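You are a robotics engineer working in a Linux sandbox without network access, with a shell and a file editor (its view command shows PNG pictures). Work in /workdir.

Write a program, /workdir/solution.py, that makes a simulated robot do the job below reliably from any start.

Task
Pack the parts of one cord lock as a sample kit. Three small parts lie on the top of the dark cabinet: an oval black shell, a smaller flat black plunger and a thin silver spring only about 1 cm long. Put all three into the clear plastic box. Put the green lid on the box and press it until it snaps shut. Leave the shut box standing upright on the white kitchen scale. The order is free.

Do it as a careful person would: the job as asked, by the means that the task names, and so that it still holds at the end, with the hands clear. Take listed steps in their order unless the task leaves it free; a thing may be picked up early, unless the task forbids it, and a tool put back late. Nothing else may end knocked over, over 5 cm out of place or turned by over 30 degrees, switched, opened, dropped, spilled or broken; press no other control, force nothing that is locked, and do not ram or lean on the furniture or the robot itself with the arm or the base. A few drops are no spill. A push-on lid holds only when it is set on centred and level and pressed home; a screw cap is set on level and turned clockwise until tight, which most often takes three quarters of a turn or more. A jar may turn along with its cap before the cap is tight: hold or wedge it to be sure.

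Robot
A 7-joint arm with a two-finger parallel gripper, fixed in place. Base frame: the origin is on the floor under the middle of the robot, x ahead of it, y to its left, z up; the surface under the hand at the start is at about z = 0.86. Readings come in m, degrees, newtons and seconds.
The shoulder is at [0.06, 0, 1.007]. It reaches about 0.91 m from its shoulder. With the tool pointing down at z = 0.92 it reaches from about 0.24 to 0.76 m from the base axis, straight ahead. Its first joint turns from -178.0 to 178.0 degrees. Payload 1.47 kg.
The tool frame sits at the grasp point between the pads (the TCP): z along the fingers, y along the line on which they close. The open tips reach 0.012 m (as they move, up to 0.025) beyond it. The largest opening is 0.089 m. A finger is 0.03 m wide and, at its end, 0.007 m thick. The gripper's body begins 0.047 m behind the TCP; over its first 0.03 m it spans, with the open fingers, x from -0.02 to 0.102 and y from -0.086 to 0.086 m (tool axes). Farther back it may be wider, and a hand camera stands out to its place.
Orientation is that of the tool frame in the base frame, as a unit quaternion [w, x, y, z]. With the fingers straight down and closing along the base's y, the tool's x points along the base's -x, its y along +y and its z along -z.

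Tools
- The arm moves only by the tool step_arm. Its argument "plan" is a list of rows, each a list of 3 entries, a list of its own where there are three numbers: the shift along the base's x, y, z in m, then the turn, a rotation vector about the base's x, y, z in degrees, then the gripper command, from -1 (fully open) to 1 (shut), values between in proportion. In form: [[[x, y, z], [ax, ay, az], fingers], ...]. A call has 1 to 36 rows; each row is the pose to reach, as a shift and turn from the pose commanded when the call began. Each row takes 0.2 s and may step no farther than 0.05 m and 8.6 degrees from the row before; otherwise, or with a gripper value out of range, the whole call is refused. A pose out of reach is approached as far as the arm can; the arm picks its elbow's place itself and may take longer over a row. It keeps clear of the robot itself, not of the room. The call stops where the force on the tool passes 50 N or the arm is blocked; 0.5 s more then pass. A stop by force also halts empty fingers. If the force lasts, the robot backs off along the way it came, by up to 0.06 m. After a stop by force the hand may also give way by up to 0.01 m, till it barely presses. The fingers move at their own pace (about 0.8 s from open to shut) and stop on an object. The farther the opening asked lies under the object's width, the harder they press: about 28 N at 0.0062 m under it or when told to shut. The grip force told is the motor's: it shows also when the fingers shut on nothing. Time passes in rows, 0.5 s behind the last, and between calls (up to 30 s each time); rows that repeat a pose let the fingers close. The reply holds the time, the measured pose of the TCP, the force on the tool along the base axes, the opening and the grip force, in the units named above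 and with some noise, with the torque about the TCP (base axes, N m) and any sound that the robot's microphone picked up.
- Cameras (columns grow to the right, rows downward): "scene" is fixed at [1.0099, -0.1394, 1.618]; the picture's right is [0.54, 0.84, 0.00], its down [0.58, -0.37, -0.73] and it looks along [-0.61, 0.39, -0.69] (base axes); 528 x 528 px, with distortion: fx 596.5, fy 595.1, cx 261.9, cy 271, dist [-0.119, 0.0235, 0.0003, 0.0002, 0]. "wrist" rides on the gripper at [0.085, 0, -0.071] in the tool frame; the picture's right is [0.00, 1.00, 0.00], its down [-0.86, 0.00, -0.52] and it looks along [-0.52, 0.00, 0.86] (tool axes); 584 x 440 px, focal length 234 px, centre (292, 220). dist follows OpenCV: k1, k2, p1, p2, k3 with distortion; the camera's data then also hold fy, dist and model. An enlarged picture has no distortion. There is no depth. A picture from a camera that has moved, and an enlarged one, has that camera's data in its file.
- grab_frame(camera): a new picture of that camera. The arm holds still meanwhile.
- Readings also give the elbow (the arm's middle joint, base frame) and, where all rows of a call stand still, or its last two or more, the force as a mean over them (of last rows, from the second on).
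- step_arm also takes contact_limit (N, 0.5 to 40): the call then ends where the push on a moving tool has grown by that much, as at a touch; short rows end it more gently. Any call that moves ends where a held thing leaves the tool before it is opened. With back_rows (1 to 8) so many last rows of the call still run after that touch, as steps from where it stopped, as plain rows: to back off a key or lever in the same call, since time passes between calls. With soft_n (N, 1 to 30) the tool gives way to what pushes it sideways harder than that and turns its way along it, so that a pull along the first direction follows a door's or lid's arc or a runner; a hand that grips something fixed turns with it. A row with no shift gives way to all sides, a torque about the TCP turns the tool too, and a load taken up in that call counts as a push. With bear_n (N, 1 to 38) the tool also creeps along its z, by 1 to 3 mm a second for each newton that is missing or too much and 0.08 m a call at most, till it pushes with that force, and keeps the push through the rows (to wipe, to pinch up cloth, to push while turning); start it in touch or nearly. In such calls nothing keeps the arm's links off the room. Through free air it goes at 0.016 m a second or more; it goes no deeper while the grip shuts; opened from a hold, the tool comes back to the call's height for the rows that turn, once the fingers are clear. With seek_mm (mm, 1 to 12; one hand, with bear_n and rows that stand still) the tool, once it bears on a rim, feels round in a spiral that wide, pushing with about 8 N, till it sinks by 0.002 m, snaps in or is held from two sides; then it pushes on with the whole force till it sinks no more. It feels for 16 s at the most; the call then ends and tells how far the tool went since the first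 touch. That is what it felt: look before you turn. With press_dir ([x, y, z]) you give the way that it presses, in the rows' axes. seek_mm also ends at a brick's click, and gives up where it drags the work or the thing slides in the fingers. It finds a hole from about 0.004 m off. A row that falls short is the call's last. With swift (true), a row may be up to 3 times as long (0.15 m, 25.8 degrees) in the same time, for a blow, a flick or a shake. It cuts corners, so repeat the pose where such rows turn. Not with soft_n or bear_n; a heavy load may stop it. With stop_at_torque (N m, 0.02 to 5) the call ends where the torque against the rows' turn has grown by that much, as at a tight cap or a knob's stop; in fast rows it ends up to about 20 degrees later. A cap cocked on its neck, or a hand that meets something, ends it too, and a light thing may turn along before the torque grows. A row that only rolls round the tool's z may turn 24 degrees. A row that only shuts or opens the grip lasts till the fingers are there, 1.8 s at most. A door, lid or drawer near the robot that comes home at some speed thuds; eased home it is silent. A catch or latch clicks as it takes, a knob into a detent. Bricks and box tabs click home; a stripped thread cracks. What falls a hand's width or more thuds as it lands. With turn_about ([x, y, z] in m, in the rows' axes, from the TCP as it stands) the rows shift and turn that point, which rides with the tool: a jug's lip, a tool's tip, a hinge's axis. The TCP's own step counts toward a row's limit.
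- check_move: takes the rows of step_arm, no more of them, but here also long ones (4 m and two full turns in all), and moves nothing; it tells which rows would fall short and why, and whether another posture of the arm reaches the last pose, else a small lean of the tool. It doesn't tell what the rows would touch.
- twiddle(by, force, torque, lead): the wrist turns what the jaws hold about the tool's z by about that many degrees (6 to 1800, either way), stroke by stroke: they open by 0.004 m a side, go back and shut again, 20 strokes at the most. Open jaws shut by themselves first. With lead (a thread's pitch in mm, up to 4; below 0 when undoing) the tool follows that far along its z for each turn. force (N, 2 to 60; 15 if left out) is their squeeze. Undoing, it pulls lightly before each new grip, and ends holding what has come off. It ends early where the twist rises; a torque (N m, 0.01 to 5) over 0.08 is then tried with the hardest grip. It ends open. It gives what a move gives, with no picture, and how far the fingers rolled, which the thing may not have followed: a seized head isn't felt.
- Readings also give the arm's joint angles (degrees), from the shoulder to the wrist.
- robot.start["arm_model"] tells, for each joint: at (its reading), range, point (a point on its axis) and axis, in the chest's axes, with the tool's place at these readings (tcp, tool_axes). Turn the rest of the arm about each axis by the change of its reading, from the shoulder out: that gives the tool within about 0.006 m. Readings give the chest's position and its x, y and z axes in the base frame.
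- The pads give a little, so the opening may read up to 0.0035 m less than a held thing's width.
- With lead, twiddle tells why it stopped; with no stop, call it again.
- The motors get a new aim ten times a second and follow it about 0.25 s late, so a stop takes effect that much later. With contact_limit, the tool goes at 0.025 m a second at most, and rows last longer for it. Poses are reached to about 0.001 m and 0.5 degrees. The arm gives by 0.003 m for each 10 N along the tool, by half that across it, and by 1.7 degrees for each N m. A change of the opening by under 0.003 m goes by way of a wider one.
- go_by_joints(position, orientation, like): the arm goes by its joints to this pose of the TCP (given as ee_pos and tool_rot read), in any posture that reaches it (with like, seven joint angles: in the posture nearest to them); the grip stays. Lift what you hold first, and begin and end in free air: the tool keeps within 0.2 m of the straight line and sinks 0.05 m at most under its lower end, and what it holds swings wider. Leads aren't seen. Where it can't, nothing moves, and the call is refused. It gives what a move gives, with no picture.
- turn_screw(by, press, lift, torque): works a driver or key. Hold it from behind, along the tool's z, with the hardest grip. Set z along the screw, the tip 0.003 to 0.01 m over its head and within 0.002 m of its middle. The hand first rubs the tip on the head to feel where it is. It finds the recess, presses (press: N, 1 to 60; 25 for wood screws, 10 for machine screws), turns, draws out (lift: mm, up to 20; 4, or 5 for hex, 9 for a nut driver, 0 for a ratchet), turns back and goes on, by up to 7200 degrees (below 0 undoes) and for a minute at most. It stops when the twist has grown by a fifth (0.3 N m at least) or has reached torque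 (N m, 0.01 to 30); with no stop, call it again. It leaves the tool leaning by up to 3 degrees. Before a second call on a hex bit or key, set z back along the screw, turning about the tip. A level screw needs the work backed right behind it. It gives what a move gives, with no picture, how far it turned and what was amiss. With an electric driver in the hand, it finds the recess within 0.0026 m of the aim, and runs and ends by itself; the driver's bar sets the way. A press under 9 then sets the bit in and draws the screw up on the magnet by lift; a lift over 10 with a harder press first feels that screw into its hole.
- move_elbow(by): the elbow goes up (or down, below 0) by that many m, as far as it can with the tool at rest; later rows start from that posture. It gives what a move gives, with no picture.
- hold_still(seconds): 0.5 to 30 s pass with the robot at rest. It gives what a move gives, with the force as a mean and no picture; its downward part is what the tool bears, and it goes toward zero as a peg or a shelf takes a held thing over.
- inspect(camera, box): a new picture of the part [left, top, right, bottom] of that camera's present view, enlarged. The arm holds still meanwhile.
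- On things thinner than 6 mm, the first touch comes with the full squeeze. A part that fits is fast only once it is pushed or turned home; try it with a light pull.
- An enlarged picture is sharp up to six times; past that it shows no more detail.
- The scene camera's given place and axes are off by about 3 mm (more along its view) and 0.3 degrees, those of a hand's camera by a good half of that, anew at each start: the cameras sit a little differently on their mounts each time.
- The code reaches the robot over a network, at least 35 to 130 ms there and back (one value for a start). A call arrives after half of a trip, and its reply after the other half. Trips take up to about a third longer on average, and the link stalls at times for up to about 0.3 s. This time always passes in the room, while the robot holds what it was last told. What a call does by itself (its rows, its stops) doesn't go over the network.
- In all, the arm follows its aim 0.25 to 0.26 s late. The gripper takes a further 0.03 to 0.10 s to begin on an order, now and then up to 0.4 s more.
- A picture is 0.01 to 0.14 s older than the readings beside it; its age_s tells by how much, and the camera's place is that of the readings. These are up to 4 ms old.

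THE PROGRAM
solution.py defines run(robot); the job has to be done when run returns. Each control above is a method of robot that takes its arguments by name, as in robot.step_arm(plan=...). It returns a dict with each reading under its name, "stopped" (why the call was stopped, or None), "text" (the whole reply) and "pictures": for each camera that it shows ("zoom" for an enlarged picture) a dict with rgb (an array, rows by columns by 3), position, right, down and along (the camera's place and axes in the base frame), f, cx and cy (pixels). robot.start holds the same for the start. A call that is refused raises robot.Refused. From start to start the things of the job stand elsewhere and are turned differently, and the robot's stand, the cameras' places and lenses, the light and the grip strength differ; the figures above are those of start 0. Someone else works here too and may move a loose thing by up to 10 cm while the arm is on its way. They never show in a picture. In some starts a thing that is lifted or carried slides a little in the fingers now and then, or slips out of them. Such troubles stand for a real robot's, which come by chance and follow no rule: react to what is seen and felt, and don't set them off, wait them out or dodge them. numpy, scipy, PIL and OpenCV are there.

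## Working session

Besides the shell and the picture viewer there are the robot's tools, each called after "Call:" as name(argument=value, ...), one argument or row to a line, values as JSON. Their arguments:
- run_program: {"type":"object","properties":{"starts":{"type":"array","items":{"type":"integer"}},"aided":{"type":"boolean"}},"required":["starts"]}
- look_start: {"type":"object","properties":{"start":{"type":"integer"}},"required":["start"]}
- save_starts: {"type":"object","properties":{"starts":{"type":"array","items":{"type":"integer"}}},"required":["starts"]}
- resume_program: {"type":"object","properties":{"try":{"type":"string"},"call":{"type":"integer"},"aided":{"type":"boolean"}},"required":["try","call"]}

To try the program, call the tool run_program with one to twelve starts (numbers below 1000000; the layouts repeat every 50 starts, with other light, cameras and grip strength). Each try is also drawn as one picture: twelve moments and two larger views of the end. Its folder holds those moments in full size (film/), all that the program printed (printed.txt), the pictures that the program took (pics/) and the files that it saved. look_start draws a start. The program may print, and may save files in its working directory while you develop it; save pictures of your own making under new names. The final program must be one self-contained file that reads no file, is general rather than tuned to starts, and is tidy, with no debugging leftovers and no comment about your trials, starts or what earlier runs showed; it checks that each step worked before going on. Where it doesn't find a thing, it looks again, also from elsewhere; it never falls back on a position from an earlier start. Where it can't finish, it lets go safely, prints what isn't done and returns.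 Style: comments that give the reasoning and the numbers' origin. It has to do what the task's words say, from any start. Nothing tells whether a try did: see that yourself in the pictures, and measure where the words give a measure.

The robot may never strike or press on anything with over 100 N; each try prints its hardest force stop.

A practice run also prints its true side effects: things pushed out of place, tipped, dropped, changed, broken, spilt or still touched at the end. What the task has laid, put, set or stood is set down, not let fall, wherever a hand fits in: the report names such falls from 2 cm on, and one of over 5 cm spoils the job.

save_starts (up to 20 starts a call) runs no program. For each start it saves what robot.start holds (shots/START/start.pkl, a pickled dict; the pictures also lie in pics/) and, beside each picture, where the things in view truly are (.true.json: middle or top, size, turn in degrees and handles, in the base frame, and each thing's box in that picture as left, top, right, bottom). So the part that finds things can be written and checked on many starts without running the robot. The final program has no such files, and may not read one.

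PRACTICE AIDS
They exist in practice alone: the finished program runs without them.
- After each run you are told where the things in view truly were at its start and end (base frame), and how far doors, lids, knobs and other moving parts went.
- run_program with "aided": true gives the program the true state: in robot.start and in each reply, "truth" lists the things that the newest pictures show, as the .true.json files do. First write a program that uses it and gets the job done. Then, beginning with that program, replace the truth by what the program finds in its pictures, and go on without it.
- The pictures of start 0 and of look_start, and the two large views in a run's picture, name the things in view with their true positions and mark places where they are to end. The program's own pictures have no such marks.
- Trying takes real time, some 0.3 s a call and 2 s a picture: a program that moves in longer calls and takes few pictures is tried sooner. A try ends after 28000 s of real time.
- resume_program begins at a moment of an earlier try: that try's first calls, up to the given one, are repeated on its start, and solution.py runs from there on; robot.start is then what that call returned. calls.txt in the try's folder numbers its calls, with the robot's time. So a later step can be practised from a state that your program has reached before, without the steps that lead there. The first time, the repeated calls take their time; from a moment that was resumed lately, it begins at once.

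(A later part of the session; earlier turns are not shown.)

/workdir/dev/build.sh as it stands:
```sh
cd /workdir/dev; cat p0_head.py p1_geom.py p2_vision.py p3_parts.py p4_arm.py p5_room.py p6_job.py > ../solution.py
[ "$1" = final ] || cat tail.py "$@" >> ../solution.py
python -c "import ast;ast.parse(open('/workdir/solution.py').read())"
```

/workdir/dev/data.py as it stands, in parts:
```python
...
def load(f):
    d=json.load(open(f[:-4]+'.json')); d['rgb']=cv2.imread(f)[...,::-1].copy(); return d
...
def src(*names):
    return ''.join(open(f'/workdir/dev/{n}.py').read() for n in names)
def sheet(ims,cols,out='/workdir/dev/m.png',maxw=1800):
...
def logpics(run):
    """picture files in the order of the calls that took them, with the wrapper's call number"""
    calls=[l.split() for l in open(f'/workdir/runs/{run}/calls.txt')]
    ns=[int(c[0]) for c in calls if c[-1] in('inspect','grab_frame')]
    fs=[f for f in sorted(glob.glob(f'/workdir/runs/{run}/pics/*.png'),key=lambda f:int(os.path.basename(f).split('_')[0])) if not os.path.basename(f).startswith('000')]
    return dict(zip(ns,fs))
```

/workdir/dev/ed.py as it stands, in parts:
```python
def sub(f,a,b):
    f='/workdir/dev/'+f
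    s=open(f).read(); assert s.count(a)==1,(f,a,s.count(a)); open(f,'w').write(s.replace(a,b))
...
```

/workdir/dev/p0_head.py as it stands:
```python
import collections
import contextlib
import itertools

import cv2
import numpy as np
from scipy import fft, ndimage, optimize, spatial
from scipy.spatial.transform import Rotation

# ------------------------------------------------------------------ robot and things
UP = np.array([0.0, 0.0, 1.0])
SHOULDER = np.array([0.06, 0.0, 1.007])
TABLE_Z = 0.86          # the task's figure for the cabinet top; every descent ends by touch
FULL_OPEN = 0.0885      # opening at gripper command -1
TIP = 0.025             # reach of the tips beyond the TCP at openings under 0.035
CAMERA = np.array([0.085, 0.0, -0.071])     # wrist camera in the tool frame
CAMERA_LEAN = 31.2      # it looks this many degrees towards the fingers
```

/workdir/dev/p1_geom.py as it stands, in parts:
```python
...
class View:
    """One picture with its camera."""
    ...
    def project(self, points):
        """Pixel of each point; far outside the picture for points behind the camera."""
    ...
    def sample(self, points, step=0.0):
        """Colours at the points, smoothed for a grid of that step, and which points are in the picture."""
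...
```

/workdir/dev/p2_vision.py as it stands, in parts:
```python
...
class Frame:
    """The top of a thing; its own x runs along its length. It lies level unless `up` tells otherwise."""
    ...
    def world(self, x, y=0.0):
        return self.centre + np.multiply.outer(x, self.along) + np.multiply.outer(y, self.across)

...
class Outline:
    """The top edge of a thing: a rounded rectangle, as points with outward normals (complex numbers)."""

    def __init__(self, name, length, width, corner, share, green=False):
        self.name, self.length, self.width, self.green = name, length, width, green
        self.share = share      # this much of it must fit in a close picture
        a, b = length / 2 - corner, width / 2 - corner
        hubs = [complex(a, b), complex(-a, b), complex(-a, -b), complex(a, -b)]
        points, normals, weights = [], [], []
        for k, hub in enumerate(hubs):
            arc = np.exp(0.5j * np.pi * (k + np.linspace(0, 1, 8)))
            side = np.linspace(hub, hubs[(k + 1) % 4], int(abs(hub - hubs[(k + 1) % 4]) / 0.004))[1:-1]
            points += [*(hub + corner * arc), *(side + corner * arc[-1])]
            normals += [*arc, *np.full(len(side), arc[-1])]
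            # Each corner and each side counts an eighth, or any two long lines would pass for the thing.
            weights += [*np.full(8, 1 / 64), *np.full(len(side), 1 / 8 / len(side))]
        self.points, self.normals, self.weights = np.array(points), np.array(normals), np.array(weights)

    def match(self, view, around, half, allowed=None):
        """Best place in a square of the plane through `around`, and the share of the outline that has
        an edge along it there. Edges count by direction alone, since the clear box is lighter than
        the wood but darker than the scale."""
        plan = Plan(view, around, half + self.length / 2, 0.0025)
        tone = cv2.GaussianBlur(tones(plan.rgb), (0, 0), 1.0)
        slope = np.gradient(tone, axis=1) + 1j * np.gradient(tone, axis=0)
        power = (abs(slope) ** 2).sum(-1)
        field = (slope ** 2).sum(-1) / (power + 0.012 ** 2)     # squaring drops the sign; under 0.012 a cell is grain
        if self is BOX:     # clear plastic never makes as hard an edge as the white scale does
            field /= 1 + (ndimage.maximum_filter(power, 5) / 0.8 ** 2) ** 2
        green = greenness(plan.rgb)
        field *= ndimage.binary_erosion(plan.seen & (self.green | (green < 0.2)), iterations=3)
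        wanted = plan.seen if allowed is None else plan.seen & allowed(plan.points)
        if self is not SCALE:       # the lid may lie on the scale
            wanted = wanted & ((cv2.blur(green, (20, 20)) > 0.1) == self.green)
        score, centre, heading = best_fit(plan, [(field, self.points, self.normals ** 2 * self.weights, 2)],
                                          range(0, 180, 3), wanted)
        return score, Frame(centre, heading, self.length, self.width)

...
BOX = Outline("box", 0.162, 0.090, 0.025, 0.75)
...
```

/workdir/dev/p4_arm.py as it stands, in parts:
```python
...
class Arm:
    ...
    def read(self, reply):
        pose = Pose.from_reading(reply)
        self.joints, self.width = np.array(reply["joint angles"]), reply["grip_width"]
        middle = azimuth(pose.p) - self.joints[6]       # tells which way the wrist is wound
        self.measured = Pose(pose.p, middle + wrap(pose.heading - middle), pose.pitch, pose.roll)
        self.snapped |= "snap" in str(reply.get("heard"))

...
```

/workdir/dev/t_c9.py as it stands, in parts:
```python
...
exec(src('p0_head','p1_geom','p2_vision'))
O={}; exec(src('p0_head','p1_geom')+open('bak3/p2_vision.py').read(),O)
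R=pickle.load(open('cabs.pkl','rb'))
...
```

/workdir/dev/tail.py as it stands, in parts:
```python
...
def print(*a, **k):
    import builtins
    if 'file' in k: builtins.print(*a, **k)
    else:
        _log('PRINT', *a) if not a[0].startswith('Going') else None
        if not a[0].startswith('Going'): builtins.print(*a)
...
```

```bash
cd /workdir/dev; sed -n 290,545p p6_job.py
```

```text
        """Pinch the raised rim. It stands only 4 mm over the recess, so the inner finger first touches down in that.
        In a lid that has fallen upside down the floor lies 17 mm lower, and the fingers get the thin skirt."""
        arm, room = self.arm, self.room
        pick, was_shut = grip.pose(lid, flip, roll), arm.snapped
        arm.opening = 0.03
        room.travel(pick.shifted(UP * 0.04))
        room.check_unmoved(LID, arm.picture())
        self.tried.append(pick)
        if not -0.03 < arm.feel(pick, slow=0.012, beyond=0.03) < 0.012:
            raise Mishap("the inner finger did not come down on the lid")
        # If it drags on that floor, or meets the rim before the outer finger does, the lid rocks on its tabs
        # and ducks away. The small move inwards also frees the joints, which would swallow a bare rise of 0.7 mm.
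        arm.move([arm.pose.shifted(UP * (0.0007 + 0.00016 * roll) + 0.003 * grip.side * pick.R[:, 1])])
        arm.grip(0.0)
        self.holds("lid")
        if arm.snapped and not was_shut:
            raise Mishap("the lid has snapped shut at the touch")
        room.take("lid", grip.pose(lid, flip), corners(lid, depth))
        self.way_back, self.lid_loose, self.lid_upturned = pick, True, arm.width < 0.0055
        arm.rise(0.012)

    def move_lid(self, lid, goal):
        """Carry the lid and set it down by touch. If it lies level on the box, that may come along.
        No fine aim is needed here, so the hand may also pitch, and take it off the middle or by an end."""
        arm = self.arm
        depth = BOX_RIM + LID_SEAT if lid.tilt < 6 and lid.centre[2] > TABLE_Z + BOX_RIM else LID_RIM
        grips = [RimGrip.for_lid(side, pitch, *where) for side in (1, -1) for pitch in (0, 12, -12, 24, -24)
                 for where in ((0.0,), (0.03,), (-0.03,), (0.0, RimGrip.END))]
        ways = self.lid_grips(goal.raised(-LID_SEAT), grips=grips)
        _, grip, flip, roll, end = self.cheapest("lid", self.lid_choices(lid, goal, ways))
        self.take_lid(lid, grip, flip, roll, depth)
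        place, above = grip.pose(goal, end), max(TABLE_Z + depth - goal.centre[2], 0.0) + 0.02
        self.room.travel(place.shifted(UP * above), wary=arm.snapped)
        self.holds("lid")
        height = arm.feel(place, slow=above, beyond=0.03)
        if height < -0.03:
            raise Mishap("the lid did not come down")
        arm.snapped |= height > 0.035       # a lid that bears the box is shut
        self.release(0.024, 0.02)

    def lay_lid_aside(self, lid, ignore=("lid",)):
        """Lay it flat where it is easy to take, or to turn over. Its present place will do as long as it is ignored."""
        goal = next((place for place in self.room.free_places(lid, ignore)
                     if len(self.lid_grips(place, 0.02)) > 2 and (not self.lid_upturned or self.swings(place, 0.018))), None)
        if goal is None:
            raise Mishap("there is no room for the lid")
        self.move_lid(lid, goal)

    def swings(self, lid, spare=0.006):
        """Ways to take an upturned lid by a tab and swing it onto its long edge. The hand leans to the side, where
        the forearm's roll does the work, as far each way as keeps its body and camera 12 mm over the cabinet."""
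        room, choices = self.room, []
        if room.headroom(lid.grid(0.03), 0.02, ["lid"]) < 0.01:      # it must lie on bare wood, off the scale
            return choices
        for side, flip in itertools.product((1, -1), (0, 180)):
            grip = RimGrip.for_lid(side, 60, 0.026, RimGrip.TAB)
            pick = grip.pose(lid, flip)
            ahead, skew = unit(pick.heading), abs(strain(pick) - 90)
            end = Pose(at_height(pick.world([0, 0, TIP]), TABLE_Z + 0.04) - 0.015 * ahead, pick.heading, -50)
            end = end.shifted(-TIP * end.R[:, 2])
            if skew < 50 - 400 * spare and all(room.allows(pose, spare=spare) and room.fits(pose, 0.03, spare, ["lid"])
                                               for pose in (pick.shifted(-UP * 0.017), end, end.shifted(0.08 * ahead))):
                choices.append((skew, pick, grip, flip, end))
        return choices

    def turn_lid_over(self, lid):
        """On its edge the lid tips beyond 102 degrees. From 110 it sinks onto its tabs as the hand draws back."""
        arm = self.arm
        _, grip, flip, end = self.cheapest("lid", self.swings(lid))
        self.room.unwind()      # from that posture no joint nears its stop in the swing
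        self.take_lid(lid, grip, flip, 0)
        if not self.lid_upturned:
            raise Mishap("the lid is not upside down after all")
        self.room.travel(end.shifted(UP * 0.02))
        self.holds("lid")
        arm.feel(end, slow=0.02, beyond=0.006)
        self.lid_upturned = False       # the next grip tells
        self.release(0.02, 0.002)
        arm.move([arm.pose.shifted(0.08 * unit(end.heading))], 0.005)

    def fetch_lid(self, box):
        room = self.room
        lid = room.things.get("lid") or room.locate(LID)[0]
        choices = self.lid_choices(lid, box, self.lid_grips(box))
        if choices:
            # Box and lid in hand are measured with the hand turned the same way, so the camera's mounting error cancels.
            _, grip, _, _, end = self.cheapest("lid", choices)
            box, _ = room.locate(BOX, 0.25, grip.pose(box, end).heading)
            if not room.stands_on_pan(box):
                raise Mishap("the box has been moved")
        lid, _ = room.locate(LID)
        choices = self.lid_choices(lid, box, self.lid_grips(box))
        if not choices:
            self.lay_lid_aside(lid)
            return
        _, grip, flip, roll, end = self.cheapest("lid", choices)
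        self.take_lid(lid, grip, flip, roll)
        if self.lid_upturned:
            raise Mishap("the lid lies upside down")
        self.put_lid(box, grip, end)

    def put_lid(self, box, grip, end):
        """The skirt clears the box's flange by 0.5 mm a side, less than the arm can aim. So the lid is laid
        on 2 mm towards the hand, where its near side sinks over the flange, and is then pushed home."""
        arm, room = self.arm, self.room
        seat = grip.pose(box.raised(LID_SEAT), end)
        room.travel(seat.shifted(UP * 0.026))
        self.holds("lid")
        share, held = LID.refine(arm.picture(), room.carried())
        if share < 0.35:
            raise Mishap("the lid has shifted in the fingers")
        turned = Pose(seat.p, arm.measured.heading + wrap(box.heading - held.heading, 180))
        seat = turned.at(at_height(box.centre - turned.R @ arm.measured.local(held.centre), seat.p[2]))
        inward = grip.side * unit(box.heading + end - 90)
        # A tab that lands on an end of the box stops the lid 18 mm high; the skirt stops it 9 mm high.
        for along in (0.0, 0.0014, -0.0014, 0.0028, -0.0028, 0.0042, -0.0042):
            goal = seat.shifted(along * box.along - 0.002 * inward)
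            arm.move([arm.pose.at(at_height(arm.pose.p, seat.p[2] + 0.024)), goal.shifted(UP * 0.024)], 0.003)
            height = arm.feel(goal, slow=0.024)
            self.holds("lid")
            if height < 0.015:
                break
        if not -0.004 < height < 0.015:
            raise Mishap("the lid did not go down over the box")
        self.release(0.022, 0.02 - height)
        if height > 0.004:
            self.push_lid(box, inward)
        room.things["lid"] = held.moved(box.centre + UP * LID_SEAT, box.heading)
        self.press_lid(room.things["lid"])

    def push_lid(self, box, inward):
        """Push the near skirt with the back of the shut fingers (7 mm thick) until the far skirt drops
        off the flange. The last 3 mm, which cover all errors, just slide the box along."""
        arm = self.arm
        touch = arm.pose.at(box.centre - (LID.width / 2 + 0.007) * inward + UP * (TIP + 0.001))
        start = touch.shifted(-0.009 * inward)
        arm.opening = 0.0
        arm.move([start.at(at_height(start.p, arm.pose.p[2]))], 0.01)
        if arm.run(steps(arm.pose, [start], 0.004), contact_limit=2):
            raise Mishap("the lid does not lie where it was put")
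        arm.run(steps(start, [touch.shifted(0.003 * inward)] * 3, 0.001), contact_limit=4)
        arm.move([start, start.shifted(UP * 0.025)], 0.006)

    def press_lid(self, lid):
        """Press the middle with shut fingers, first gently; 30 N is well within what a kitchen scale bears."""
        arm, room = self.arm, self.room
        headings = sorted(azimuth(lid.centre) + np.arange(-100, 101, 20), key=lambda h: abs(h - arm.pose.heading))
        poses = [Pose(lid.centre, heading, pitch) for pitch in (0, 6, 12, 18) for heading in headings]
        poses = [pose.shifted(-pose.R @ [-0.015 * np.sign(pose.pitch), 0, TIP]) for pose in poses]
        pose = next((pose for pose in poses if room.allows(pose.shifted(UP * 0.02), 0.0)), None)
        if pose is None:
            raise Mishap("the lid is out of reach")
        arm.opening = 0.0
        room.travel(pose.shifted(UP * 0.02))
        for force in (12, 30):
            arm.feel(pose, beyond=0.02, force=force)
            arm.move([pose.shifted(UP * 0.012)], 0.005)
            if arm.snapped:
                return
        raise Mishap("the lid did not snap")

    # -------------------------------------------------------------- the order of work
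    def fill_on_cabinet(self, box):
        """Do the next thing towards filling the box before it goes on the scale; False if nothing is left to do.
        Up there a part that slips would land on the pan or against the scale's side, out of the fingers' reach."""
        room = self.room
        for kind in PARTS:
            if self.goes[kind] and room.locate_part([kind]) is None:
                self.goes[kind] = 0     # the box may hide it, or hold it already
        parts = sorted((room.things[kind] for kind in PARTS if self.goes[kind]),
                       key=lambda part: flat_distance(part.centre, SHOULDER))
        place = self.packing_place(box, parts) if parts else None
        if place is None:
            return False
        self.goes[parts[0].kind] -= 1
        if place is box:
            self.pack(parts[0])
        else:
            self.move_box(box, place)
        return True

    def step(self):
        """Look at the state of things and do what is next. True once all is done. The contents are
        checked on the scale, where they show against the white."""
        room = self.room
        if not room.surveyed:
            room.survey()
        if room.pan is None:
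            room.measure_pan()
        if self.arm.snapped:
            room.things.pop("box", None)        # from now on the lid stands for both
            lid, view = room.locate(LID)
            room.check_scale(view)
            self.on_scale = room.stands_on_pan(lid.raised(-LID_SEAT))
            if not self.on_scale:
                self.move_lid(lid, self.box_goal().raised(LID_SEAT))
            return self.on_scale
        if self.lid_loose:
            lid, _ = room.locate(LID)
            level = lid.moved(at_height(lid.centre, TABLE_Z + LID_RIM), lid.heading)    # upturned tabs mislead the fit
            if self.lid_upturned and self.swings(level):
                self.turn_lid_over(level)
            elif self.lid_upturned or lid.highest > TABLE_Z + LID_RIM + 0.01:
                self.lay_lid_aside(lid)
            else:
                self.lid_loose = False
            return False
        box, view = room.locate(BOX, 0.27)
        if room.pan.covers(box.centre, 0.03):
            room.check_scale(view)
        self.on_scale = room.stands_on_pan(box)
        if not self.on_scale and self.fill_on_cabinet(box):
            return False
        if not self.on_scale or not self.lid_grips(box):
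            self.move_box(box, self.box_goal())
            return False
        self.packed = self.contents(box)
        missing = [kind for kind in PARTS if kind not in self.packed]
        part = room.locate_part([*missing, *self.packed]) if missing else None      # two that touch pass for one shell
        if part is not None:
            self.pack(part)
        elif self.released.issuperset(missing):     # they were let go of in the box and lie nowhere else
            self.packed.update(missing)
            self.fetch_lid(box)
        elif self.lid_lifts:        # it stands on two tabs, so a part fits under it
            self.lid_lifts -= 1
            self.lay_lid_aside(room.locate(LID)[0], ignore=())
            self.lid_lifts = 0
        elif self.handled.issuperset(missing):      # they can only have slipped into a corner of the box
            self.fetch_lid(box)
        else:
            raise Mishap("a part was not found")
        return False

    def left_to_do(self):
        left = [f"the {kind} was not seen in the box" for kind in PARTS if kind not in self.packed]
        return left + ["the lid is not shut"] * (not self.arm.snapped) + ["the box is not on the scale"] * (not self.on_scale)


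def run(robot):
    job, mishaps = Job(robot), collections.Counter()
    for _ in range(45):     # seven steps do the job; the rest are for mishaps
        try:
            if job.step():
                break
        except Mishap as mishap:
            print(f"Going on from a fresh look, since {mishap}.")
            job.let_go()
            mishaps[str(mishap)] += 1
            if mishaps[str(mishap)] == 3:       # no chance any more: perhaps the room was seen wrongly
                job.room.surveyed = False
            elif mishaps[str(mishap)] == 7:
                break
    left = job.left_to_do()
    print(f"Not done: {'; '.join(left)}." if left else "Done: the three parts are in the shut box, which stands on the scale.")
```

```bash
cd /workdir; sed -n 24,34p runs/082_start238/calls.txt | cut -c1-420; grep -n "MISHAP\|contents\|PACK\|MOVE_BOX\|parts " runs/082_start231/log.txt | cut -c1-170 | head -50
```

```text
24 49.6 s step_arm
25 49.8 s grab_frame
26 52.6 s step_arm
27 54.2 s step_arm
28 55.7 s step_arm
29 56.9 s step_arm
30 59.9 s step_arm
31 61.4 s step_arm
32 63.4 s step_arm
33 67.5 s step_arm
34 67.6 s inspect
16:[ 13  25.6]   parts [shell (0.3075,0.2351,0.8630) h-141.2 22.7x15.5 err along -0.3 across -1.2 yaw -4.2]
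18:[ 17  33.0]   parts [plunger (0.2242,0.4879,0.8630) h79.2 16.8x12.4 err along -1.2 across 0.6 yaw -2.8 ]
21:[ 23  46.2]   parts [plunger (0.2238,0.4889,0.8630) h72.3 16.7x12.3 err along -0.5 across 1.2 yaw -9.7 ] [spring (0.3321,0.5526,0.8630) h75.1 14.0x5.1 err along 0.4 ac
22:[ 25  49.4]   parts [spring (0.3334,0.5525,0.8630) h76.4 13.2x4.2 err along 0.6 across -0.2 yaw -0.6 ]
23:[ 27  52.6]   parts [shell (0.3074,0.2344,0.8630) h-138.6 22.6x15.5 err along 0.2 across -0.7 yaw -1.6 ]
24:[ 29  55.5]   parts [plunger (0.2247,0.4884,0.8630) h79.0 16.8x12.1 err along -0.6 across 0.2 yaw -3.0 ]
26:[ 29  55.5] MOVE_BOX 
35:[ 42  92.1]   parts [spring (0.3334,0.5523,0.8630) h76.6 12.9x4.1 err along 0.4 across -0.3 yaw -0.4 ]
36:[ 44  95.3]   parts [shell (0.3075,0.2344,0.8630) h-138.6 22.6x15.5 err along 0.1 across -0.6 yaw -1.6 ]
37:[ 46  98.2]   parts [plunger (0.2248,0.4884,0.8630) h79.0 16.9x12.2 err along -0.6 across 0.1 yaw -3.0 ]
39:[ 46  98.2] PACK shell
50:[ 59 134.7]   parts [spring (0.3335,0.5524,0.8630) h76.0 13.0x4.3 err along 0.5 across -0.4 yaw -1.0 ]
51:[ 61 136.9]   parts [plunger (0.2245,0.4884,0.8630) h80.0 16.7x12.0 err along -0.7 across 0.4 yaw -2.0 ]
53:[ 61 136.9] PACK plunger
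64:[ 74 173.1]   parts [spring (0.3332,0.5524,0.8630) h75.7 13.1x4.1 err along 0.4 across -0.1 yaw -1.3 ]
66:[ 74 173.1] PACK spring
77:[ 86 208.0] MOVE_BOX 
327:[132 295.4] MISHAP the box was not found
539:[168 346.7] MISHAP the box was not found
746:[206 398.6] MISHAP the box was not found
979:[252 465.2] MISHAP the box was not found
1232:[294 522.7] MISHAP the box was not found
1453:[332 577.5] MISHAP the box was not found
1681:[370 631.8] MISHAP the box was not found
```

```bash
cd /workdir; cat > dev/t_slipstat.py <<'E'
import glob,re
n=0; moves=0; slips=[]
for d in sorted(glob.glob('/workdir/runs/0[4-8]*_start*')):
    try: L=open(d+'/log.txt').read().splitlines()
    except Exception: continue
    n+=1; cur=None
    for i,l in enumerate(L):
        m=re.search(r'\] ([A-Z_]{4,})',l)
        if m and m.group(1) in('MOVE_BOX','PACK','SLIDE_OUT','FETCH_LID','LAY_LID_ASIDE','PUT_LID','MOVE_LID'):
            cur=m.group(1); moves+=cur=='MOVE_BOX'
        if cur=='MOVE_BOX' and 'MISHAP' in l and ('left the tool' in l or 'hold the box' in l):
            t=next((re.search(r'tilt (\S+)',x).group(1) for x in L[i:] if 'refine box' in x and 'tilt' in x),None)
            slips.append((d.split('/')[-1],l[:12],l.split('MISHAP')[1][:34],t)); cur=None
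print(n,'runs',moves,'box moves',len(slips),'slips')
for s in slips: print(*s)
E
python dev/t_slipstat.py; ls runs/082_start231/pics | sed -n 1,3p; ls runs/082_start231/pics/*.png | wc -l; ls runs | grep "start108"
```

```text
182 runs 353 box moves 54 slips
040_start29 [ 17  35.0]   the arm stopped in row 8: the hel 0
048_start19 [ 20  40.5]   the arm stopped in row 0: the hel 0
048_start19 [ 38  71.5]   the arm stopped in row 0: the hel 13
048_start20 [ 20  38.6]   the arm stopped in row 0: the hel 0
048_start20 [ 36  66.7]   the arm stopped in row 0: the hel 0
048_start22 [ 20  35.5]   the arm stopped in row 0: the hel 0
048_start22 [ 38  63.8]   the arm stopped in row 0: the hel 0
048_start24 [ 20  37.6]   the arm stopped in row 0: the hel 0
048_start24 [ 46  79.0]   the arm stopped in row 0: the hel 0
048_start26 [ 20  36.2]   the arm stopped in row 0: the hel 0
048_start26 [ 36  64.6]   the arm stopped in row 0: the hel 14
048_start27 [ 20  36.5]   the arm stopped in row 0: the hel 0
048_start27 [ 38  66.2]   the arm stopped in row 0: the hel 0
048_start28 [ 20  35.7]   the arm stopped in row 0: the hel 0
048_start28 [ 38  66.3]   the arm stopped in row 0: the hel 0
048_start29 [ 17  35.2]   the arm stopped in row 7: the hel 0
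048_start29 [ 37  70.2]   the arm stopped in row 0: the hel 13
048_start29 [ 62 116.3]   the arm stopped in row 0: the hel 11
048_start3 [ 20  38.6]   the arm stopped in row 0: the hel 7
048_start3 [ 40  73.9]   the arm stopped in row 0: the hel 0
048_start30 [ 20  38.7]   the arm stopped in row 0: the hel 0
048_start30 [ 39  70.9]   the arm stopped in row 0: the hel 0
048_start31 [ 20  40.6]   the arm stopped in row 0: the hel 9
048_start31 [ 38  74.3]   the arm stopped in row 0: the hel 9
048_start32 [ 20  34.6]   the arm stopped in row 0: the hel 0
048_start32 [ 36  61.7]   the arm stopped in row 0: the hel 0
049_start36 [ 17  35.5]   the arm stopped in row 5: the hel 0
052_start15 [274 558.3]   the fingers do not hold the box 0
052_start15 [283 572.5]   the fingers do not hold the box 0
052_start15 [291 583.4]   the fingers do not hold the box 0
052_start15 [307 600.8]   the fingers do not hold the box 0
052_start15 [315 613.0]   the fingers do not hold the box 0
052_start15 [323 624.2]   the fingers do not hold the box 0
052_start15 [332 638.2]   the fingers do not hold the box None
056_start20 [ 27  55.2]   the fingers do not hold the box 0
056_start24 [246 488.1]   the arm stopped in row 8: the hel 1
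056_start29 [ 72 156.1]   the arm stopped in row 16: the he 0
059_start79 [271 554.5]   the arm stopped in row 8: the hel 13
060_start30 [212 421.4]   the arm stopped in row 7: the hel 0
060_start31 [ 35  78.2]   the arm stopped in row 14: the he 0
060_start36 [ 55 108.1]   the arm stopped in row 7: the hel 2
063_start14 [ 25  48.1]   the arm stopped in row 14: the he 0
063_start14 [100 223.1]   the arm stopped in row 8: the hel 0
067_start19 [ 48  98.8]   the arm stopped in row 2: the hel 0
067_start24 [118 268.9]   the arm stopped in row 18: the he 0
068_start21 [ 85 202.7]   the arm stopped in row 1: the hel 0
069_start33 [ 29  59.5]   the arm stopped in row 16: the he 0
079_start318 [ 27  55.9]   the arm stopped in row 13: the he 0
079_start320 [ 29  60.4]   the arm stopped in row 16: the he 0
082_start225 [120 290.4]   the arm stopped in row 11: the he 0
082_start229 [ 31  62.8]   the arm stopped in row 8: the hel 0
082_start233 [ 30  56.9]   the arm stopped in row 1: the hel 0
082_start234 [ 35  68.5]   the arm stopped in row 12: the he 0
082_start238 [ 30  59.9]   the arm stopped in row 9: the hel 81
000_scene.json
000_scene.png
000_wrist.json
162
070_start108
077_start108
```

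```bash
cd /workdir; sed -n 77,100p runs/082_start231/log.txt | cut -c1-170; ls runs/082_start231/pics | grep png | sed -n 28,40p | tr '\n' ' '; cat dev/t_m2.py; cat dev/data.py | head -40
```

```text
[ 86 208.0] MOVE_BOX 
[ 88 212.0]   CHECK box
[ 88 212.0]   refine box 0.91 (0.6547,0.2244,0.9200) h134.4 162.0x90.0  err along -0.9 across -1.4 yaw -0.6 tilt 0 z [0.86, 0.921]
[ 90 216.5]   grip 0.0000 -> 0.0073
[ 91 217.9]   TRUTH moved cord lock shell [0.678, 0.208, 0.868] -> [0.677, 0.208, 0.882] 44.0 0
[ 91 217.9]   TRUTH moved cord lock plunger [0.64, 0.246, 0.866] -> [0.64, 0.246, 0.881] 44.0 0
[ 91 217.9]   TRUTH moved small spring [0.666, 0.236, 0.865] -> [0.666, 0.236, 0.88] 36.0 90
[ 92 220.8]   TRUTH moved cord lock shell [0.677, 0.208, 0.882] -> [0.616, 0.343, 0.917] 44.0 0
[ 92 220.8]   TRUTH moved cord lock plunger [0.64, 0.246, 0.881] -> [0.578, 0.38, 0.915] 45.0 0
[ 92 220.8]   TRUTH moved small spring [0.666, 0.236, 0.88] -> [0.604, 0.371, 0.915] 51.0 90
[ 93 230.1]   TRUTH moved cord lock shell [0.616, 0.343, 0.917] -> [0.476, 0.502, 0.921] 44.0 0
[ 93 230.1]   TRUTH moved cord lock plunger [0.578, 0.38, 0.915] -> [0.438, 0.54, 0.919] 45.0 0
[ 93 230.1]   TRUTH moved small spring [0.604, 0.371, 0.915] -> [0.464, 0.53, 0.919] 49.0 90
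[ 94 237.4]   TRUTH moved cord lock shell [0.476, 0.502, 0.921] -> [0.477, 0.502, 0.885] 44.0 0
[ 94 237.4]   TRUTH moved cord lock plunger [0.438, 0.54, 0.919] -> [0.439, 0.54, 0.884] 45.0 0
[ 94 237.4]   TRUTH moved small spring [0.464, 0.53, 0.919] -> [0.465, 0.53, 0.883] -125.0 90
[ 94 237.4]   feel -0.5 xy err 0.5 at (0.4221,0.4889,0.9415) h-45.2 p-0.2 r-6.4 w 0.0073
[ 95 238.9]   grip 0.0300 -> 0.0304
[ 98 244.8]   match box 0.52 (0.3898,0.6188,0.9200) h48.0 162.0x90.0
[ 98 244.8]   refine box 0.42 (0.3844,0.6206,0.9097) h45.0 162.0x90.0  err along 24.7 across 120.4 yaw -0.0 tilt 0 z [0.878, 0.939]
[ 98 244.8]   refine box 0.41 (0.3903,0.6265,0.9098) h45.0 162.0x90.0  err along 33.0 across 120.3 yaw -0.0 tilt 0 z [0.878, 0.939]
[ 98 244.8]   refine box 0.41 (0.3762,0.6124,0.9097) h45.0 162.0x90.0  err along 13.1 across 120.4 yaw -0.0 tilt 0 z [0.878, 0.939]
[ 98 244.8]   refine box 0.38 (0.3918,0.6281,0.9095) h44.9 162.0x90.0  err along 35.2 across 120.5 yaw -0.1 tilt 0 z [0.878, 0.939]
[ 98 244.8]   refine box 0.38 (0.3782,0.6145,0.9097) h44.9 162.0x90.0  err along 15.9 across 120.4 yaw -0.1 tilt 0 z [0.878, 0.939]
094_zoom.png 103_wrist.png 109_zoom.png 111_wrist.png 124_zoom.png 126_zoom.png 128_zoom.png 130_zoom.png 132_zoom.png 135_wrist.png 137_zoom.png 139_zoom.png 141_wrist.png # all close pictures in which the box was refined: new measure against the truth in the log
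import sys,re,os,glob; sys.path.insert(0,'/workdir/dev')
from data import *
exec(src('p0_head','p1_geom','p2_vision','p3_parts','p4_arm','p5_room'))
class R(Room):
    def __init__(s): s.things={}; s.cabinet=Frame([0,0,0],0,9,9)
bad=0;N=0
for d in sys.argv[1:]:
    run=os.path.basename(d); L=logpics(run); room=R(); done=set(); out=[]
    for l in open(d+'/log.txt'):
        m=re.search(r'refine (\w+) ([\d.]+) \(([-\d.]+),([-\d.]+),([\d.]+)\) h([-\d.]+).*along ([-\d.]+) across ([-\d.]+) yaw ([-\d.]+) tilt (\d+) z \[([\d.]+), ([\d.]+)',l)
        if not m: continue
        name=m.group(1); s,x,y,z,h,a,c,yaw,tilt,z0,z1=map(float,m.groups()[1:]); n=int(l[1:4])
        t=Frame([x,y,z1-0.002],h).world(-a/1000,-c/1000)
        if name=='scale' and 'scale' not in room.things and s>.5: room.things['scale']=Frame(t,h,.22,.17)
        if name!='box' or n in done or n not in L or 'wrist' in L[n] or 'scale' not in room.things: continue
        done.add(n); v=View(load(L[n])); u,w=v.project(t)
        if not(150<u<434 and 100<w<340): continue
        f,good=room.measure(BOX,v,t); N+=1
        e=flat_distance(f.centre,t)*1000 if f else -1
        if not good or e>5: out.append(f'{n}:{"g" if good else "X"}{e:.0f}')
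    print(run,len(done),out,flush=True)
print(N)
import json,glob,cv2,numpy as np,os
def load(f):
    d=json.load(open(f[:-4]+'.json')); d['rgb']=cv2.imread(f)[...,::-1].copy(); return d
def pics(run,kind): return [load(f) for f in sorted(glob.glob(f'/workdir/runs/{run}/pics/*_{kind}.png'))]
def src(*names):
    return ''.join(open(f'/workdir/dev/{n}.py').read() for n in names)
def sheet(ims,cols,out='/workdir/dev/m.png',maxw=1800):
    H=max(i.shape[0] for i in ims);W=max(i.shape[1] for i in ims);o=[]
    for i in ims:
        if i.ndim==2: i=np.dstack([i]*3)
        c=np.zeros((H+2,W+2,3),np.uint8); c[:i.shape[0],:i.shape[1]]=np.clip(i,0,255); o.append(c)
    while len(o)%cols: o.append(o[0]*0)
    s=np.vstack([np.hstack(o[r:r+cols]) for r in range(0,len(o),cols)])
    if s.shape[1]>maxw: f=maxw/s.shape[1]; s=cv2.resize(s,None,fx=f,fy=f,interpolation=cv2.INTER_AREA)
    cv2.imwrite(out,s[...,::-1])
def logpics(run):
    """picture files in the order of the calls that took them, with the wrapper's call number"""
    calls=[l.split() for l in open(f'/workdir/runs/{run}/calls.txt')]
    ns=[int(c[0]) for c in calls if c[-1] in('inspect','grab_frame')]
    fs=[f for f in sorted(glob.glob(f'/workdir/runs/{run}/pics/*.png'),key=lambda f:int(os.path.basename(f).split('_')[0])) if not os.path.basename(f).startswith('000')]
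    return dict(zip(ns,fs))
```

```bash
cd /workdir/dev; cat > t_br.py <<'E'
import sys,re,os,glob; sys.path.insert(0,'/workdir/dev')
from data import *
out=[]
for d in sorted(glob.glob('/workdir/runs/0[6-8]*_start*')):
    run=os.path.basename(d)
    try: L=logpics(run); log=open(d+'/log.txt').read()
    except Exception: continue
    m=re.search(r'\[ *(\d+)[^]]*\] contents',log)
    if not m or int(m.group(1)) not in L:
        if run!='082_start231': continue
        n=98
    else: n=int(m.group(1))
    x=cv2.imread(L[n])[170:270,240:340,::-1]
    out.append((np.median(x.reshape(-1,3),0).round().tolist(),run,n))
out.sort(key=lambda o:o[0][1]); print(len(out)); 
for o in out[:3]+out[len(out)//2:len(out)//2+1]+out[-8:]+[o for o in out if o[1]=='082_start231']: print(o)
a=load(logpics('082_start231')[98])['rgb'].astype('f4'); b=load(logpics(out[-1][1])[out[-1][2]-2])['rgb']
sheet([a,a*1.75,b],3)
E
python t_br.py
```

```text
101
([120.0, 110.0, 100.0], '079_start322', 198)
([124.0, 114.0, 101.0], '069_start36', 131)
([126.0, 115.0, 103.0], '078_start205', 109)
([151.0, 134.0, 119.0], '070_start102', 45)
([164.0, 161.0, 153.0], '078_start167', 159)
([182.0, 163.0, 141.0], '060_start32', 216)
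([180.0, 166.0, 151.0], '079_start316', 72)
([176.0, 168.0, 157.0], '082_start231', 98)
([193.0, 172.0, 154.0], '070_start107', 99)
([198.0, 183.0, 168.0], '078_start163', 115)
([233.0, 214.0, 193.0], '077_start108', 93)
([245.0, 225.0, 204.0], '070_start108', 128)
([176.0, 168.0, 157.0], '082_start231', 98)
```

View /workdir/dev/m.png

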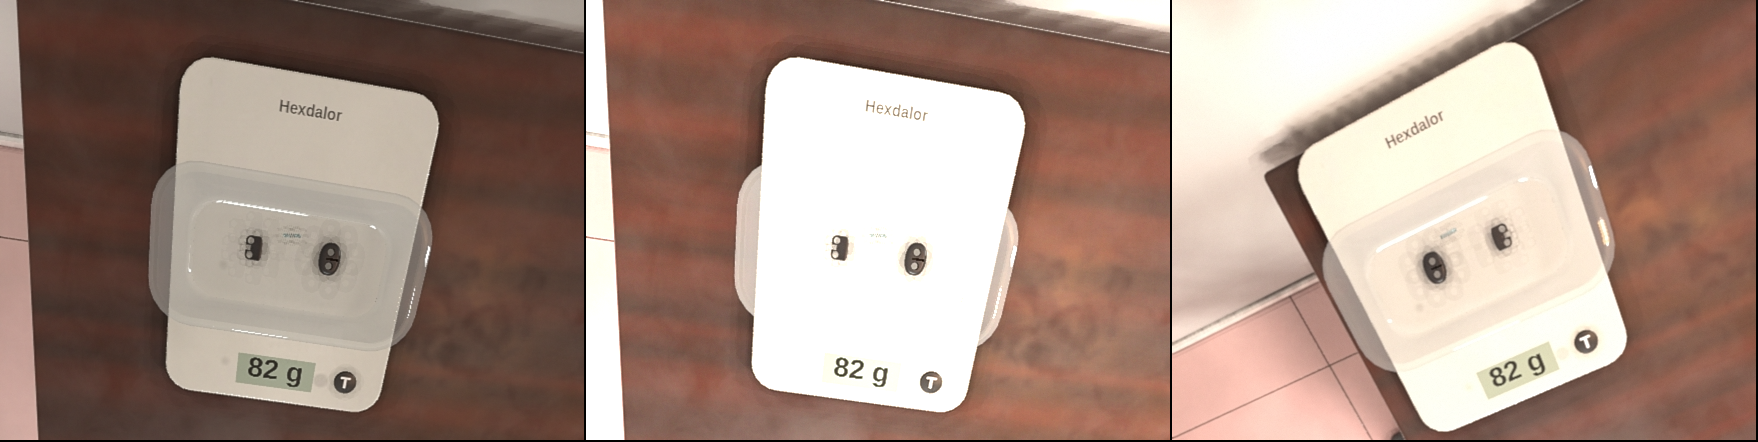

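```bash
cd /workdir/dev; rm -rf bak4; mkdir bak4; cp p*.py tail.py bak4/; bash build.sh final; cp ../solution.py bak4/solution_final.py; tail -3 ../solution.py | cut -c1-140
```

```text
                break
    left = job.left_to_do()
    print(f"Not done: {'; '.join(left)}." if left else "Done: the three parts are in the shut box, which stands on the scale.")
```

Call:
run_program(
  starts=[328],
)

```text
start 328: the program ran to its end; ended at 287 s after 122 calls; force stops 0; side effects: none; picture: runs/083_start328/film.png
truly, at the start (base frame, m): cord lock shell middle [0.487, 0.275, 0.863], turned 18.0 degrees; spare lidded box middle [0.572, 0.509, 0.89], turned -136.0 degrees; cord lock plunger middle [0.253, 0.282, 0.862], turned -15.0 degrees; kitchen scale pan top [0.269, 0.508, 0.878], turned 0.0 degrees; kitchen scale middle [0.269, 0.49, 0.869], turned 0.0 degrees; kitchen scale tare button middle [0.324, 0.404, 0.879], slid to -0.0 (shut 0.0, open 0.002)
truly, at the end (base frame, m): cord lock shell middle [0.241, 0.496, 0.885], turned 88.0 degrees; spare lidded box middle [0.273, 0.49, 0.908], turned 180.0 degrees; lid middle [0.273, 0.49, 0.937], turned 0.0 degrees; kitchen scale tare button middle [0.324, 0.404, 0.879], slid to -0.0 (shut 0.0, open 0.002); kitchen scale middle [0.269, 0.49, 0.869], turned 0.0 degrees
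truly, parts that move: kitchen scale tare button slides from 0 (shut) to 2 (open) mm: -0 at the start, -0 to -0 on the way, -0 at the end; left cabinet drawer slides from 0 (shut) to 320 (open) mm: 0 at the start, 0 to 0 on the way, 0 at the end; middle cabinet drawer slides from 0 (shut) to 320 (open) mm: 0 at the start, 0 to 0 on the way, 0 at the end
Done: the three parts are in the shut box, which stands on the scale.
```

```bash
cd /workdir/dev; cat x_res.py; echo ----; cat x_drop.py; echo ----; cat x_flip.py | head -30; ls ../runs/082_start238 ../runs/082_start238/film; grep -n "" ../runs/082_start238/log.txt | sed -n 21,34p | cut -c1-150
```

```text
# ---- dev: begin in the middle of a try
_run3 = run
def run(robot):
    if 'scene' not in robot.start.get('pictures', {}):
        a = robot.grab_frame(camera='scene'); b = robot.grab_frame(camera='wrist')
        c = robot.hold_still(seconds=0.5); c['pictures'] = {**a['pictures'], **b['pictures']}; robot.start = c; _S['n'] += 3
    _run3(robot)
----

# ---- dev: inject drops
import random
_D = dict(at=None, goal=None)
def _before_travel(room, goal, **k):
    _D['at'] = None
    name = room.held and room.held[0]
    if name and DROPS.get(name, 0) > 0 and not _S.get('letting'):
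        d = flat_distance(room.arm.pose.p, goal.p)
        lo, hi = RANGE[name]
        _D.update(at=random.uniform(min(lo, d), min(hi, d)), goal=goal.p, room=room, name=name)
_wrap(Room, 'travel', lambda *a, **k: _D.update(at=None), _before_travel)
_wrap(Job, 'let_go', lambda *a: _S.update(letting=False), lambda *a: _S.update(letting=True))
_getattr = _Robot.__getattr__
def _ga(s, n):
    f = _getattr(s, n)
    if n != 'step_arm': return f
    def g(plan, **k):
        if _D['at'] is not None:
            arm = _D['room'].arm
            ds = [flat_distance(arm.pose.p + np.array(r[0]), _D['goal']) for r in plan]
            hit = [i for i, d in enumerate(ds) if d <= _D['at']]
            if hit:
                i = hit[0]; op = 1 - 2 * (arm.width + 0.012) / FULL_OPEN
                plan = [[r[0], r[1], op if j >= i - 1 else r[2]] for j, r in enumerate(plan[:i + 2])]
                k.pop('contact_limit', None)
                o = f(plan=plan, **k); o['stopped'] = 'stopped in row 0: the held thing left the tool; injected'
                _log('INJECT', _D['name'], f"{_D['at']:.3f} before goal, z {o['ee_pos'][2]}")
                DROPS[_D['name']] -= 1; _D['at'] = None
                o2 = _getattr(s, 'grab_frame')(camera='scene'); o2 = _getattr(s, 'grab_frame')(camera='wrist')
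                t = _T.get(_N[_D['name']], {})
                if 'centre' in t: _log('LANDED', _D['name'], t['centre'], 'yaw', t.get('yaw'), 'tilt', t.get('tilt'), 'from pan', (np.array(_D['room'].pan.local(np.array(t['centre']))) * 1000).round())
                return o
        return f(plan=plan, **k)
    return g
_Robot.__getattr__ = _ga
----

# ---- dev: film the turn-over
_wrap(Job, 'turn_lid_over', before=lambda j, l: (_log('TURN_OVER', _f(l)), _S.update(film=j)))
def _snap(r, a, *k, **kw):
    if _S.get('film'):
        a.robot.inspect(camera='scene', box=_box(a)); t = _T.get('lid'); _log('  lid', t['centre'], t['yaw'], t['tilt'], a.joints.round())
def _box(a):
    u, v = View(a.robot.start['pictures']['scene']).project(a.pose.p); u, v = np.clip([u, v], 90, 438)
    return [int(u - 90), int(v - 90), int(u + 90), int(v + 90)]
for _n in ('feel', 'move', 'grip'): _wrap(Arm, _n, _snap)
_wrap(Job, 'turn_lid_over', lambda *a: _S.update(film=None))
_wrap(Job, 'let_go', before=lambda *a: _S.update(film=None))
../runs/082_start238:
calls.txt
film
film.png
log.txt
pics
printed.txt
solution.py

../runs/082_start238/film:
00_0s.png
01_28s.png
02_50s.png
03_73s.png
04_100s.png
05_126s.png
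06_155s.png
07_194s.png
08_242s.png
09_299s.png
10_355s.png
11_428s.png
21:[ 23  40.6]   parts [plunger (0.3196,0.2924,0.8630) h-159.3 17.4x12.5 err along -0.2 across -1.4 yaw 0.7 ]
22:[ 23  40.6]   place (0.6084,0.4924,0.9200) h119.5 162.0x90.0 0.089
23:[ 23  40.6] MOVE_BOX 
24:[ 25  49.6]   CHECK box
25:[ 25  49.6]   refine box 0.84 (0.5480,0.5372,0.9204) h7.0 162.0x90.0  err along 1.1 across 1.0 yaw -0.0 tilt 0 z [0.86, 0.921]
26:[ 27  54.2]   grip 0.0000 -> 0.0072
27:[ 30  59.9]   STOP stopped in row 9: the held thing left the tool; the commanded pose is now the measured one
28:[ 30  59.9] MISHAP the arm stopped in row 9: the held thing left the tool
29:[ 30  59.9] LET_GO 
30:[ 30  59.9] MISHAP the fingers do not hold the load
31:[ 30  59.9] MISHAP the fingers do not hold the load
32:[ 31  61.4]   grip 0.0100 -> 0.0104
33:[ 34  67.5]   match box 0.54 (0.5715,0.6175,0.9200) h0.0 162.0x90.0
34:[ 34  67.5]   refine box 0.53 (0.5796,0.6145,0.9257) h-0.2 162.0x90.0  err along 7.6 across 8.5 yaw 7.8 tilt 81 z [0.851, 0.95]
```

```bash
cd /workdir/dev; cat > t_x.py <<'E'
from data import *
L=logpics('082_start238')
print([ (n,os.path.basename(f)) for n,f in L.items() if 20<n<70])
sheet([load(L[n])['rgb'] for n in (11,25,34,36)]+[load(L[n])['rgb'] for n in L if 40<n<60 and 'wrist' in L[n]][:2],3)
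E
python t_x.py
```

```text
[(21, '026_zoom.png'), (23, '029_zoom.png'), (25, '032_wrist.png'), (34, '044_zoom.png'), (36, '046_zoom.png'), (38, '049_zoom.png'), (40, '051_zoom.png'), (42, '054_wrist.png'), (44, '056_zoom.png'), (46, '059_wrist.png'), (48, '061_zoom.png'), (50, '064_wrist.png'), (52, '066_zoom.png'), (54, '069_zoom.png'), (56, '071_zoom.png'), (58, '074_wrist.png'), (60, '076_zoom.png'), (62, '079_zoom.png'), (66, '084_zoom.png'), (68, '086_zoom.png')]
```

View /workdir/dev/m.png

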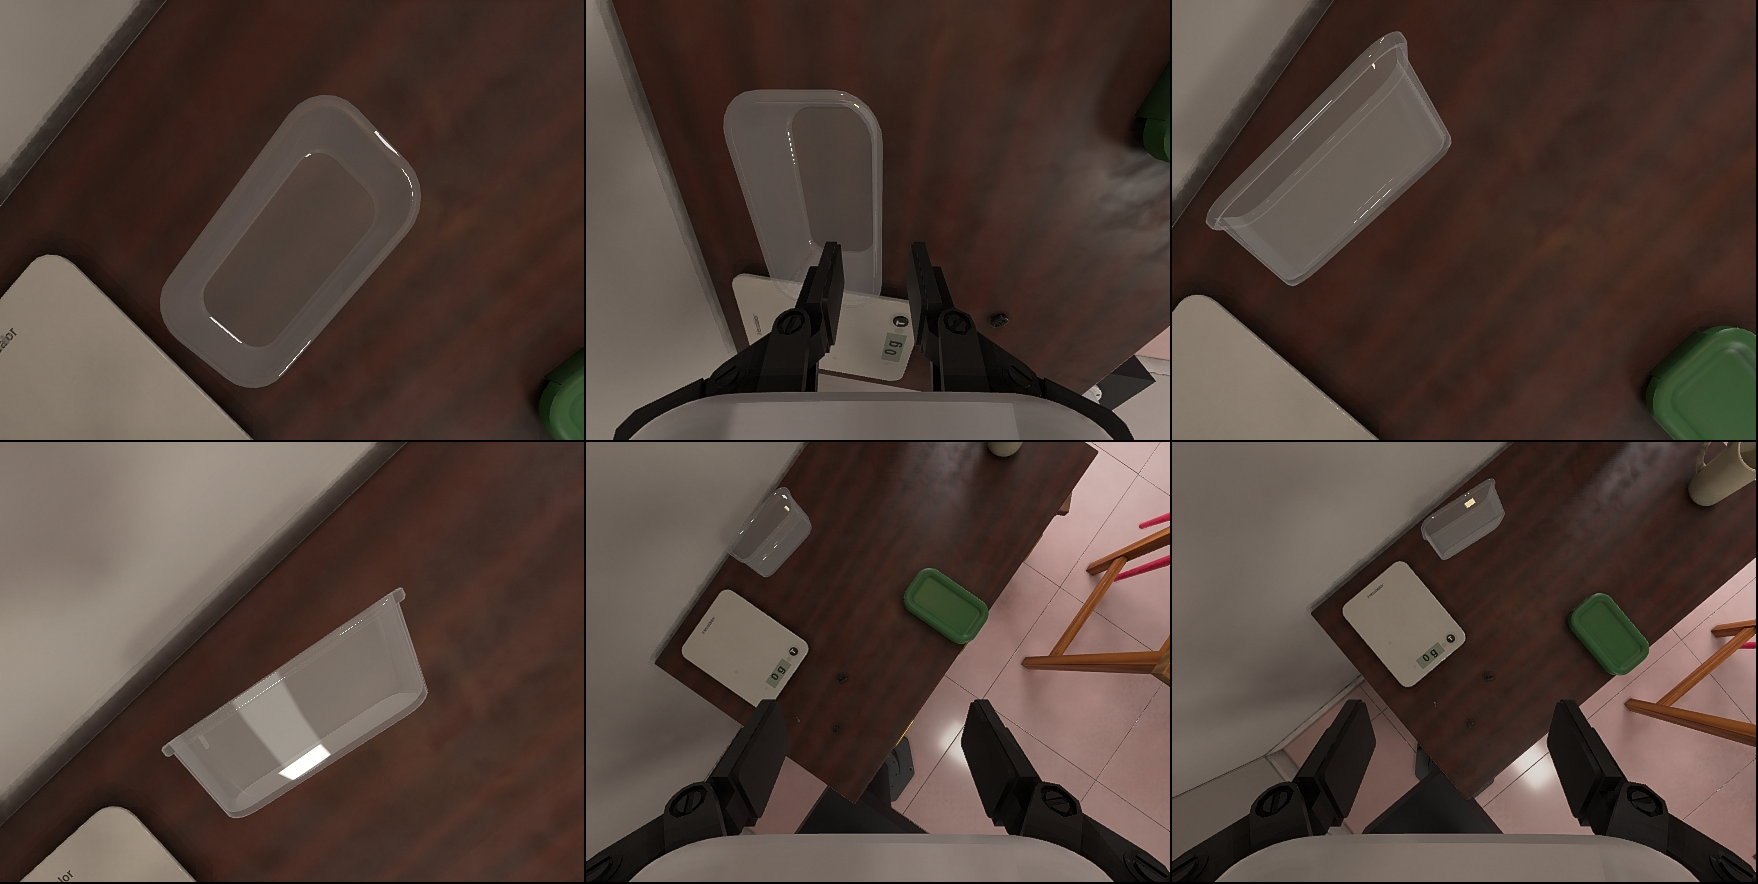

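```bash
cd /workdir/dev; cat ed.py; python - <<'E'
from ed import *
sub('p2_vision.py','''    """The top edge of a thing: a rounded rectangle, as points with outward normals (complex numbers)."""

    def __init__(self, name, length, width, corner, share, green=False):
        self.name, self.length, self.width, self.green = name, length, width, green
''','''    """The top edge of a thing: a rounded rectangle, as points with outward normals (complex numbers).
    With a taper, one long side is that much shorter at each end."""

    def __init__(self, name, length, width, corner, share, green=False, taper=0.0):
        self.name, self.length, self.width, self.green, self.taper = name, length, width, green, taper
''')
sub('p2_vision.py','complex(-a, -b), complex(a, -b)]','complex(taper - a, -b), complex(a - taper, -b)]')
sub('p2_vision.py','''            side = np.linspace(hub, hubs[(k + 1) % 4], int(abs(hub - hubs[(k + 1) % 4]) / 0.004))[1:-1]
            points += [*(hub + corner * arc), *(side + corner * arc[-1])]
            normals += [*arc, *np.full(len(side), arc[-1])]
''','''            way = hubs[(k + 1) % 4] - hub
            side, outward = np.linspace(hub, hub + way, int(abs(way) / 0.004))[1:-1], -1j * way / abs(way)
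            points += [*(hub + corner * arc), *(side + corner * outward)]
            normals += [*arc, *np.full(len(side), outward)]
''')
sub('p2_vision.py','if self is BOX:     # clear plastic','if self.name == "box":      # clear plastic')
sub('p2_vision.py','range(0, 180, 3), wanted)','range(0, 360 if self.taper else 180, 3), wanted)')
E
cat > t_fall.py <<'E'
import sys; sys.path.insert(0,'/workdir/dev')
from data import *
exec(src('p0_head','p1_geom','p2_vision'))
L=logpics('082_start238'); T=Frame([0.572,0.606,0.92],-8)
vs=[]
for n,f in L.items():
    if n<34: continue
    v=View(load(f)); u,w=v.project(T.centre)
    if 'zoom' in f and 130<u<450 and 110<w<330: vs.append((n,v)); print(n,(v.position-T.centre).round(3))
ims=[]
for n,v in vs[:4]:
    x,y=np.meshgrid(np.arange(-0.1,0.1,0.0005),np.arange(0.06,-0.06,-0.0005))
    im=np.clip(v.sample(T.world(x,y))[0]*1.6,0,255).copy(); im[::20,::4]=(0,255,0); im[::4,::20]=(0,255,0); ims.append(cv2.resize(im,None,fx=2,fy=2))
sheet(ims,2)
E
python t_fall.py
```

```text
def sub(f,a,b):
    f='/workdir/dev/'+f
    s=open(f).read(); assert s.count(a)==1,(f,a,s.count(a)); open(f,'w').write(s.replace(a,b))
def between(f,a,b,new):
    f='/workdir/dev/'+f
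    s=open(f).read(); i=s.index(a); j=s.index(b,i) if b else len(s); open(f,'w').write(s[:i]+new+s[j:])
34 [ 0.013 -0.101  0.305]
36 [-0.019 -0.012  0.271]
44 [-0.018 -0.029  0.268]
66 [ 0.013 -0.1    0.304]
68 [-0.036 -0.011  0.27 ]
70 [-0.02  -0.034  0.271]
78 [-0.018 -0.031  0.272]
102 [ 0.014 -0.101  0.305]
104 [-0.026 -0.01   0.271]
112 [-0.02  -0.028  0.27 ]
144 [ 0.014 -0.1    0.305]
146 [-0.035 -0.011  0.271]
154 [-0.02  -0.029  0.27 ]
174 [ 0.012 -0.1    0.306]
176 [-0.031 -0.015  0.27 ]
184 [-0.017 -0.029  0.272]
198 [-0.009 -0.026  0.27 ]
200 [-0.032 -0.023  0.271]
204 [ 0.013 -0.1    0.306]
206 [-0.036 -0.012  0.27 ]
214 [-0.019 -0.03   0.271]
238 [ 0.014 -0.1    0.305]
240 [-0.025 -0.014  0.271]
248 [-0.018 -0.03   0.271]
```

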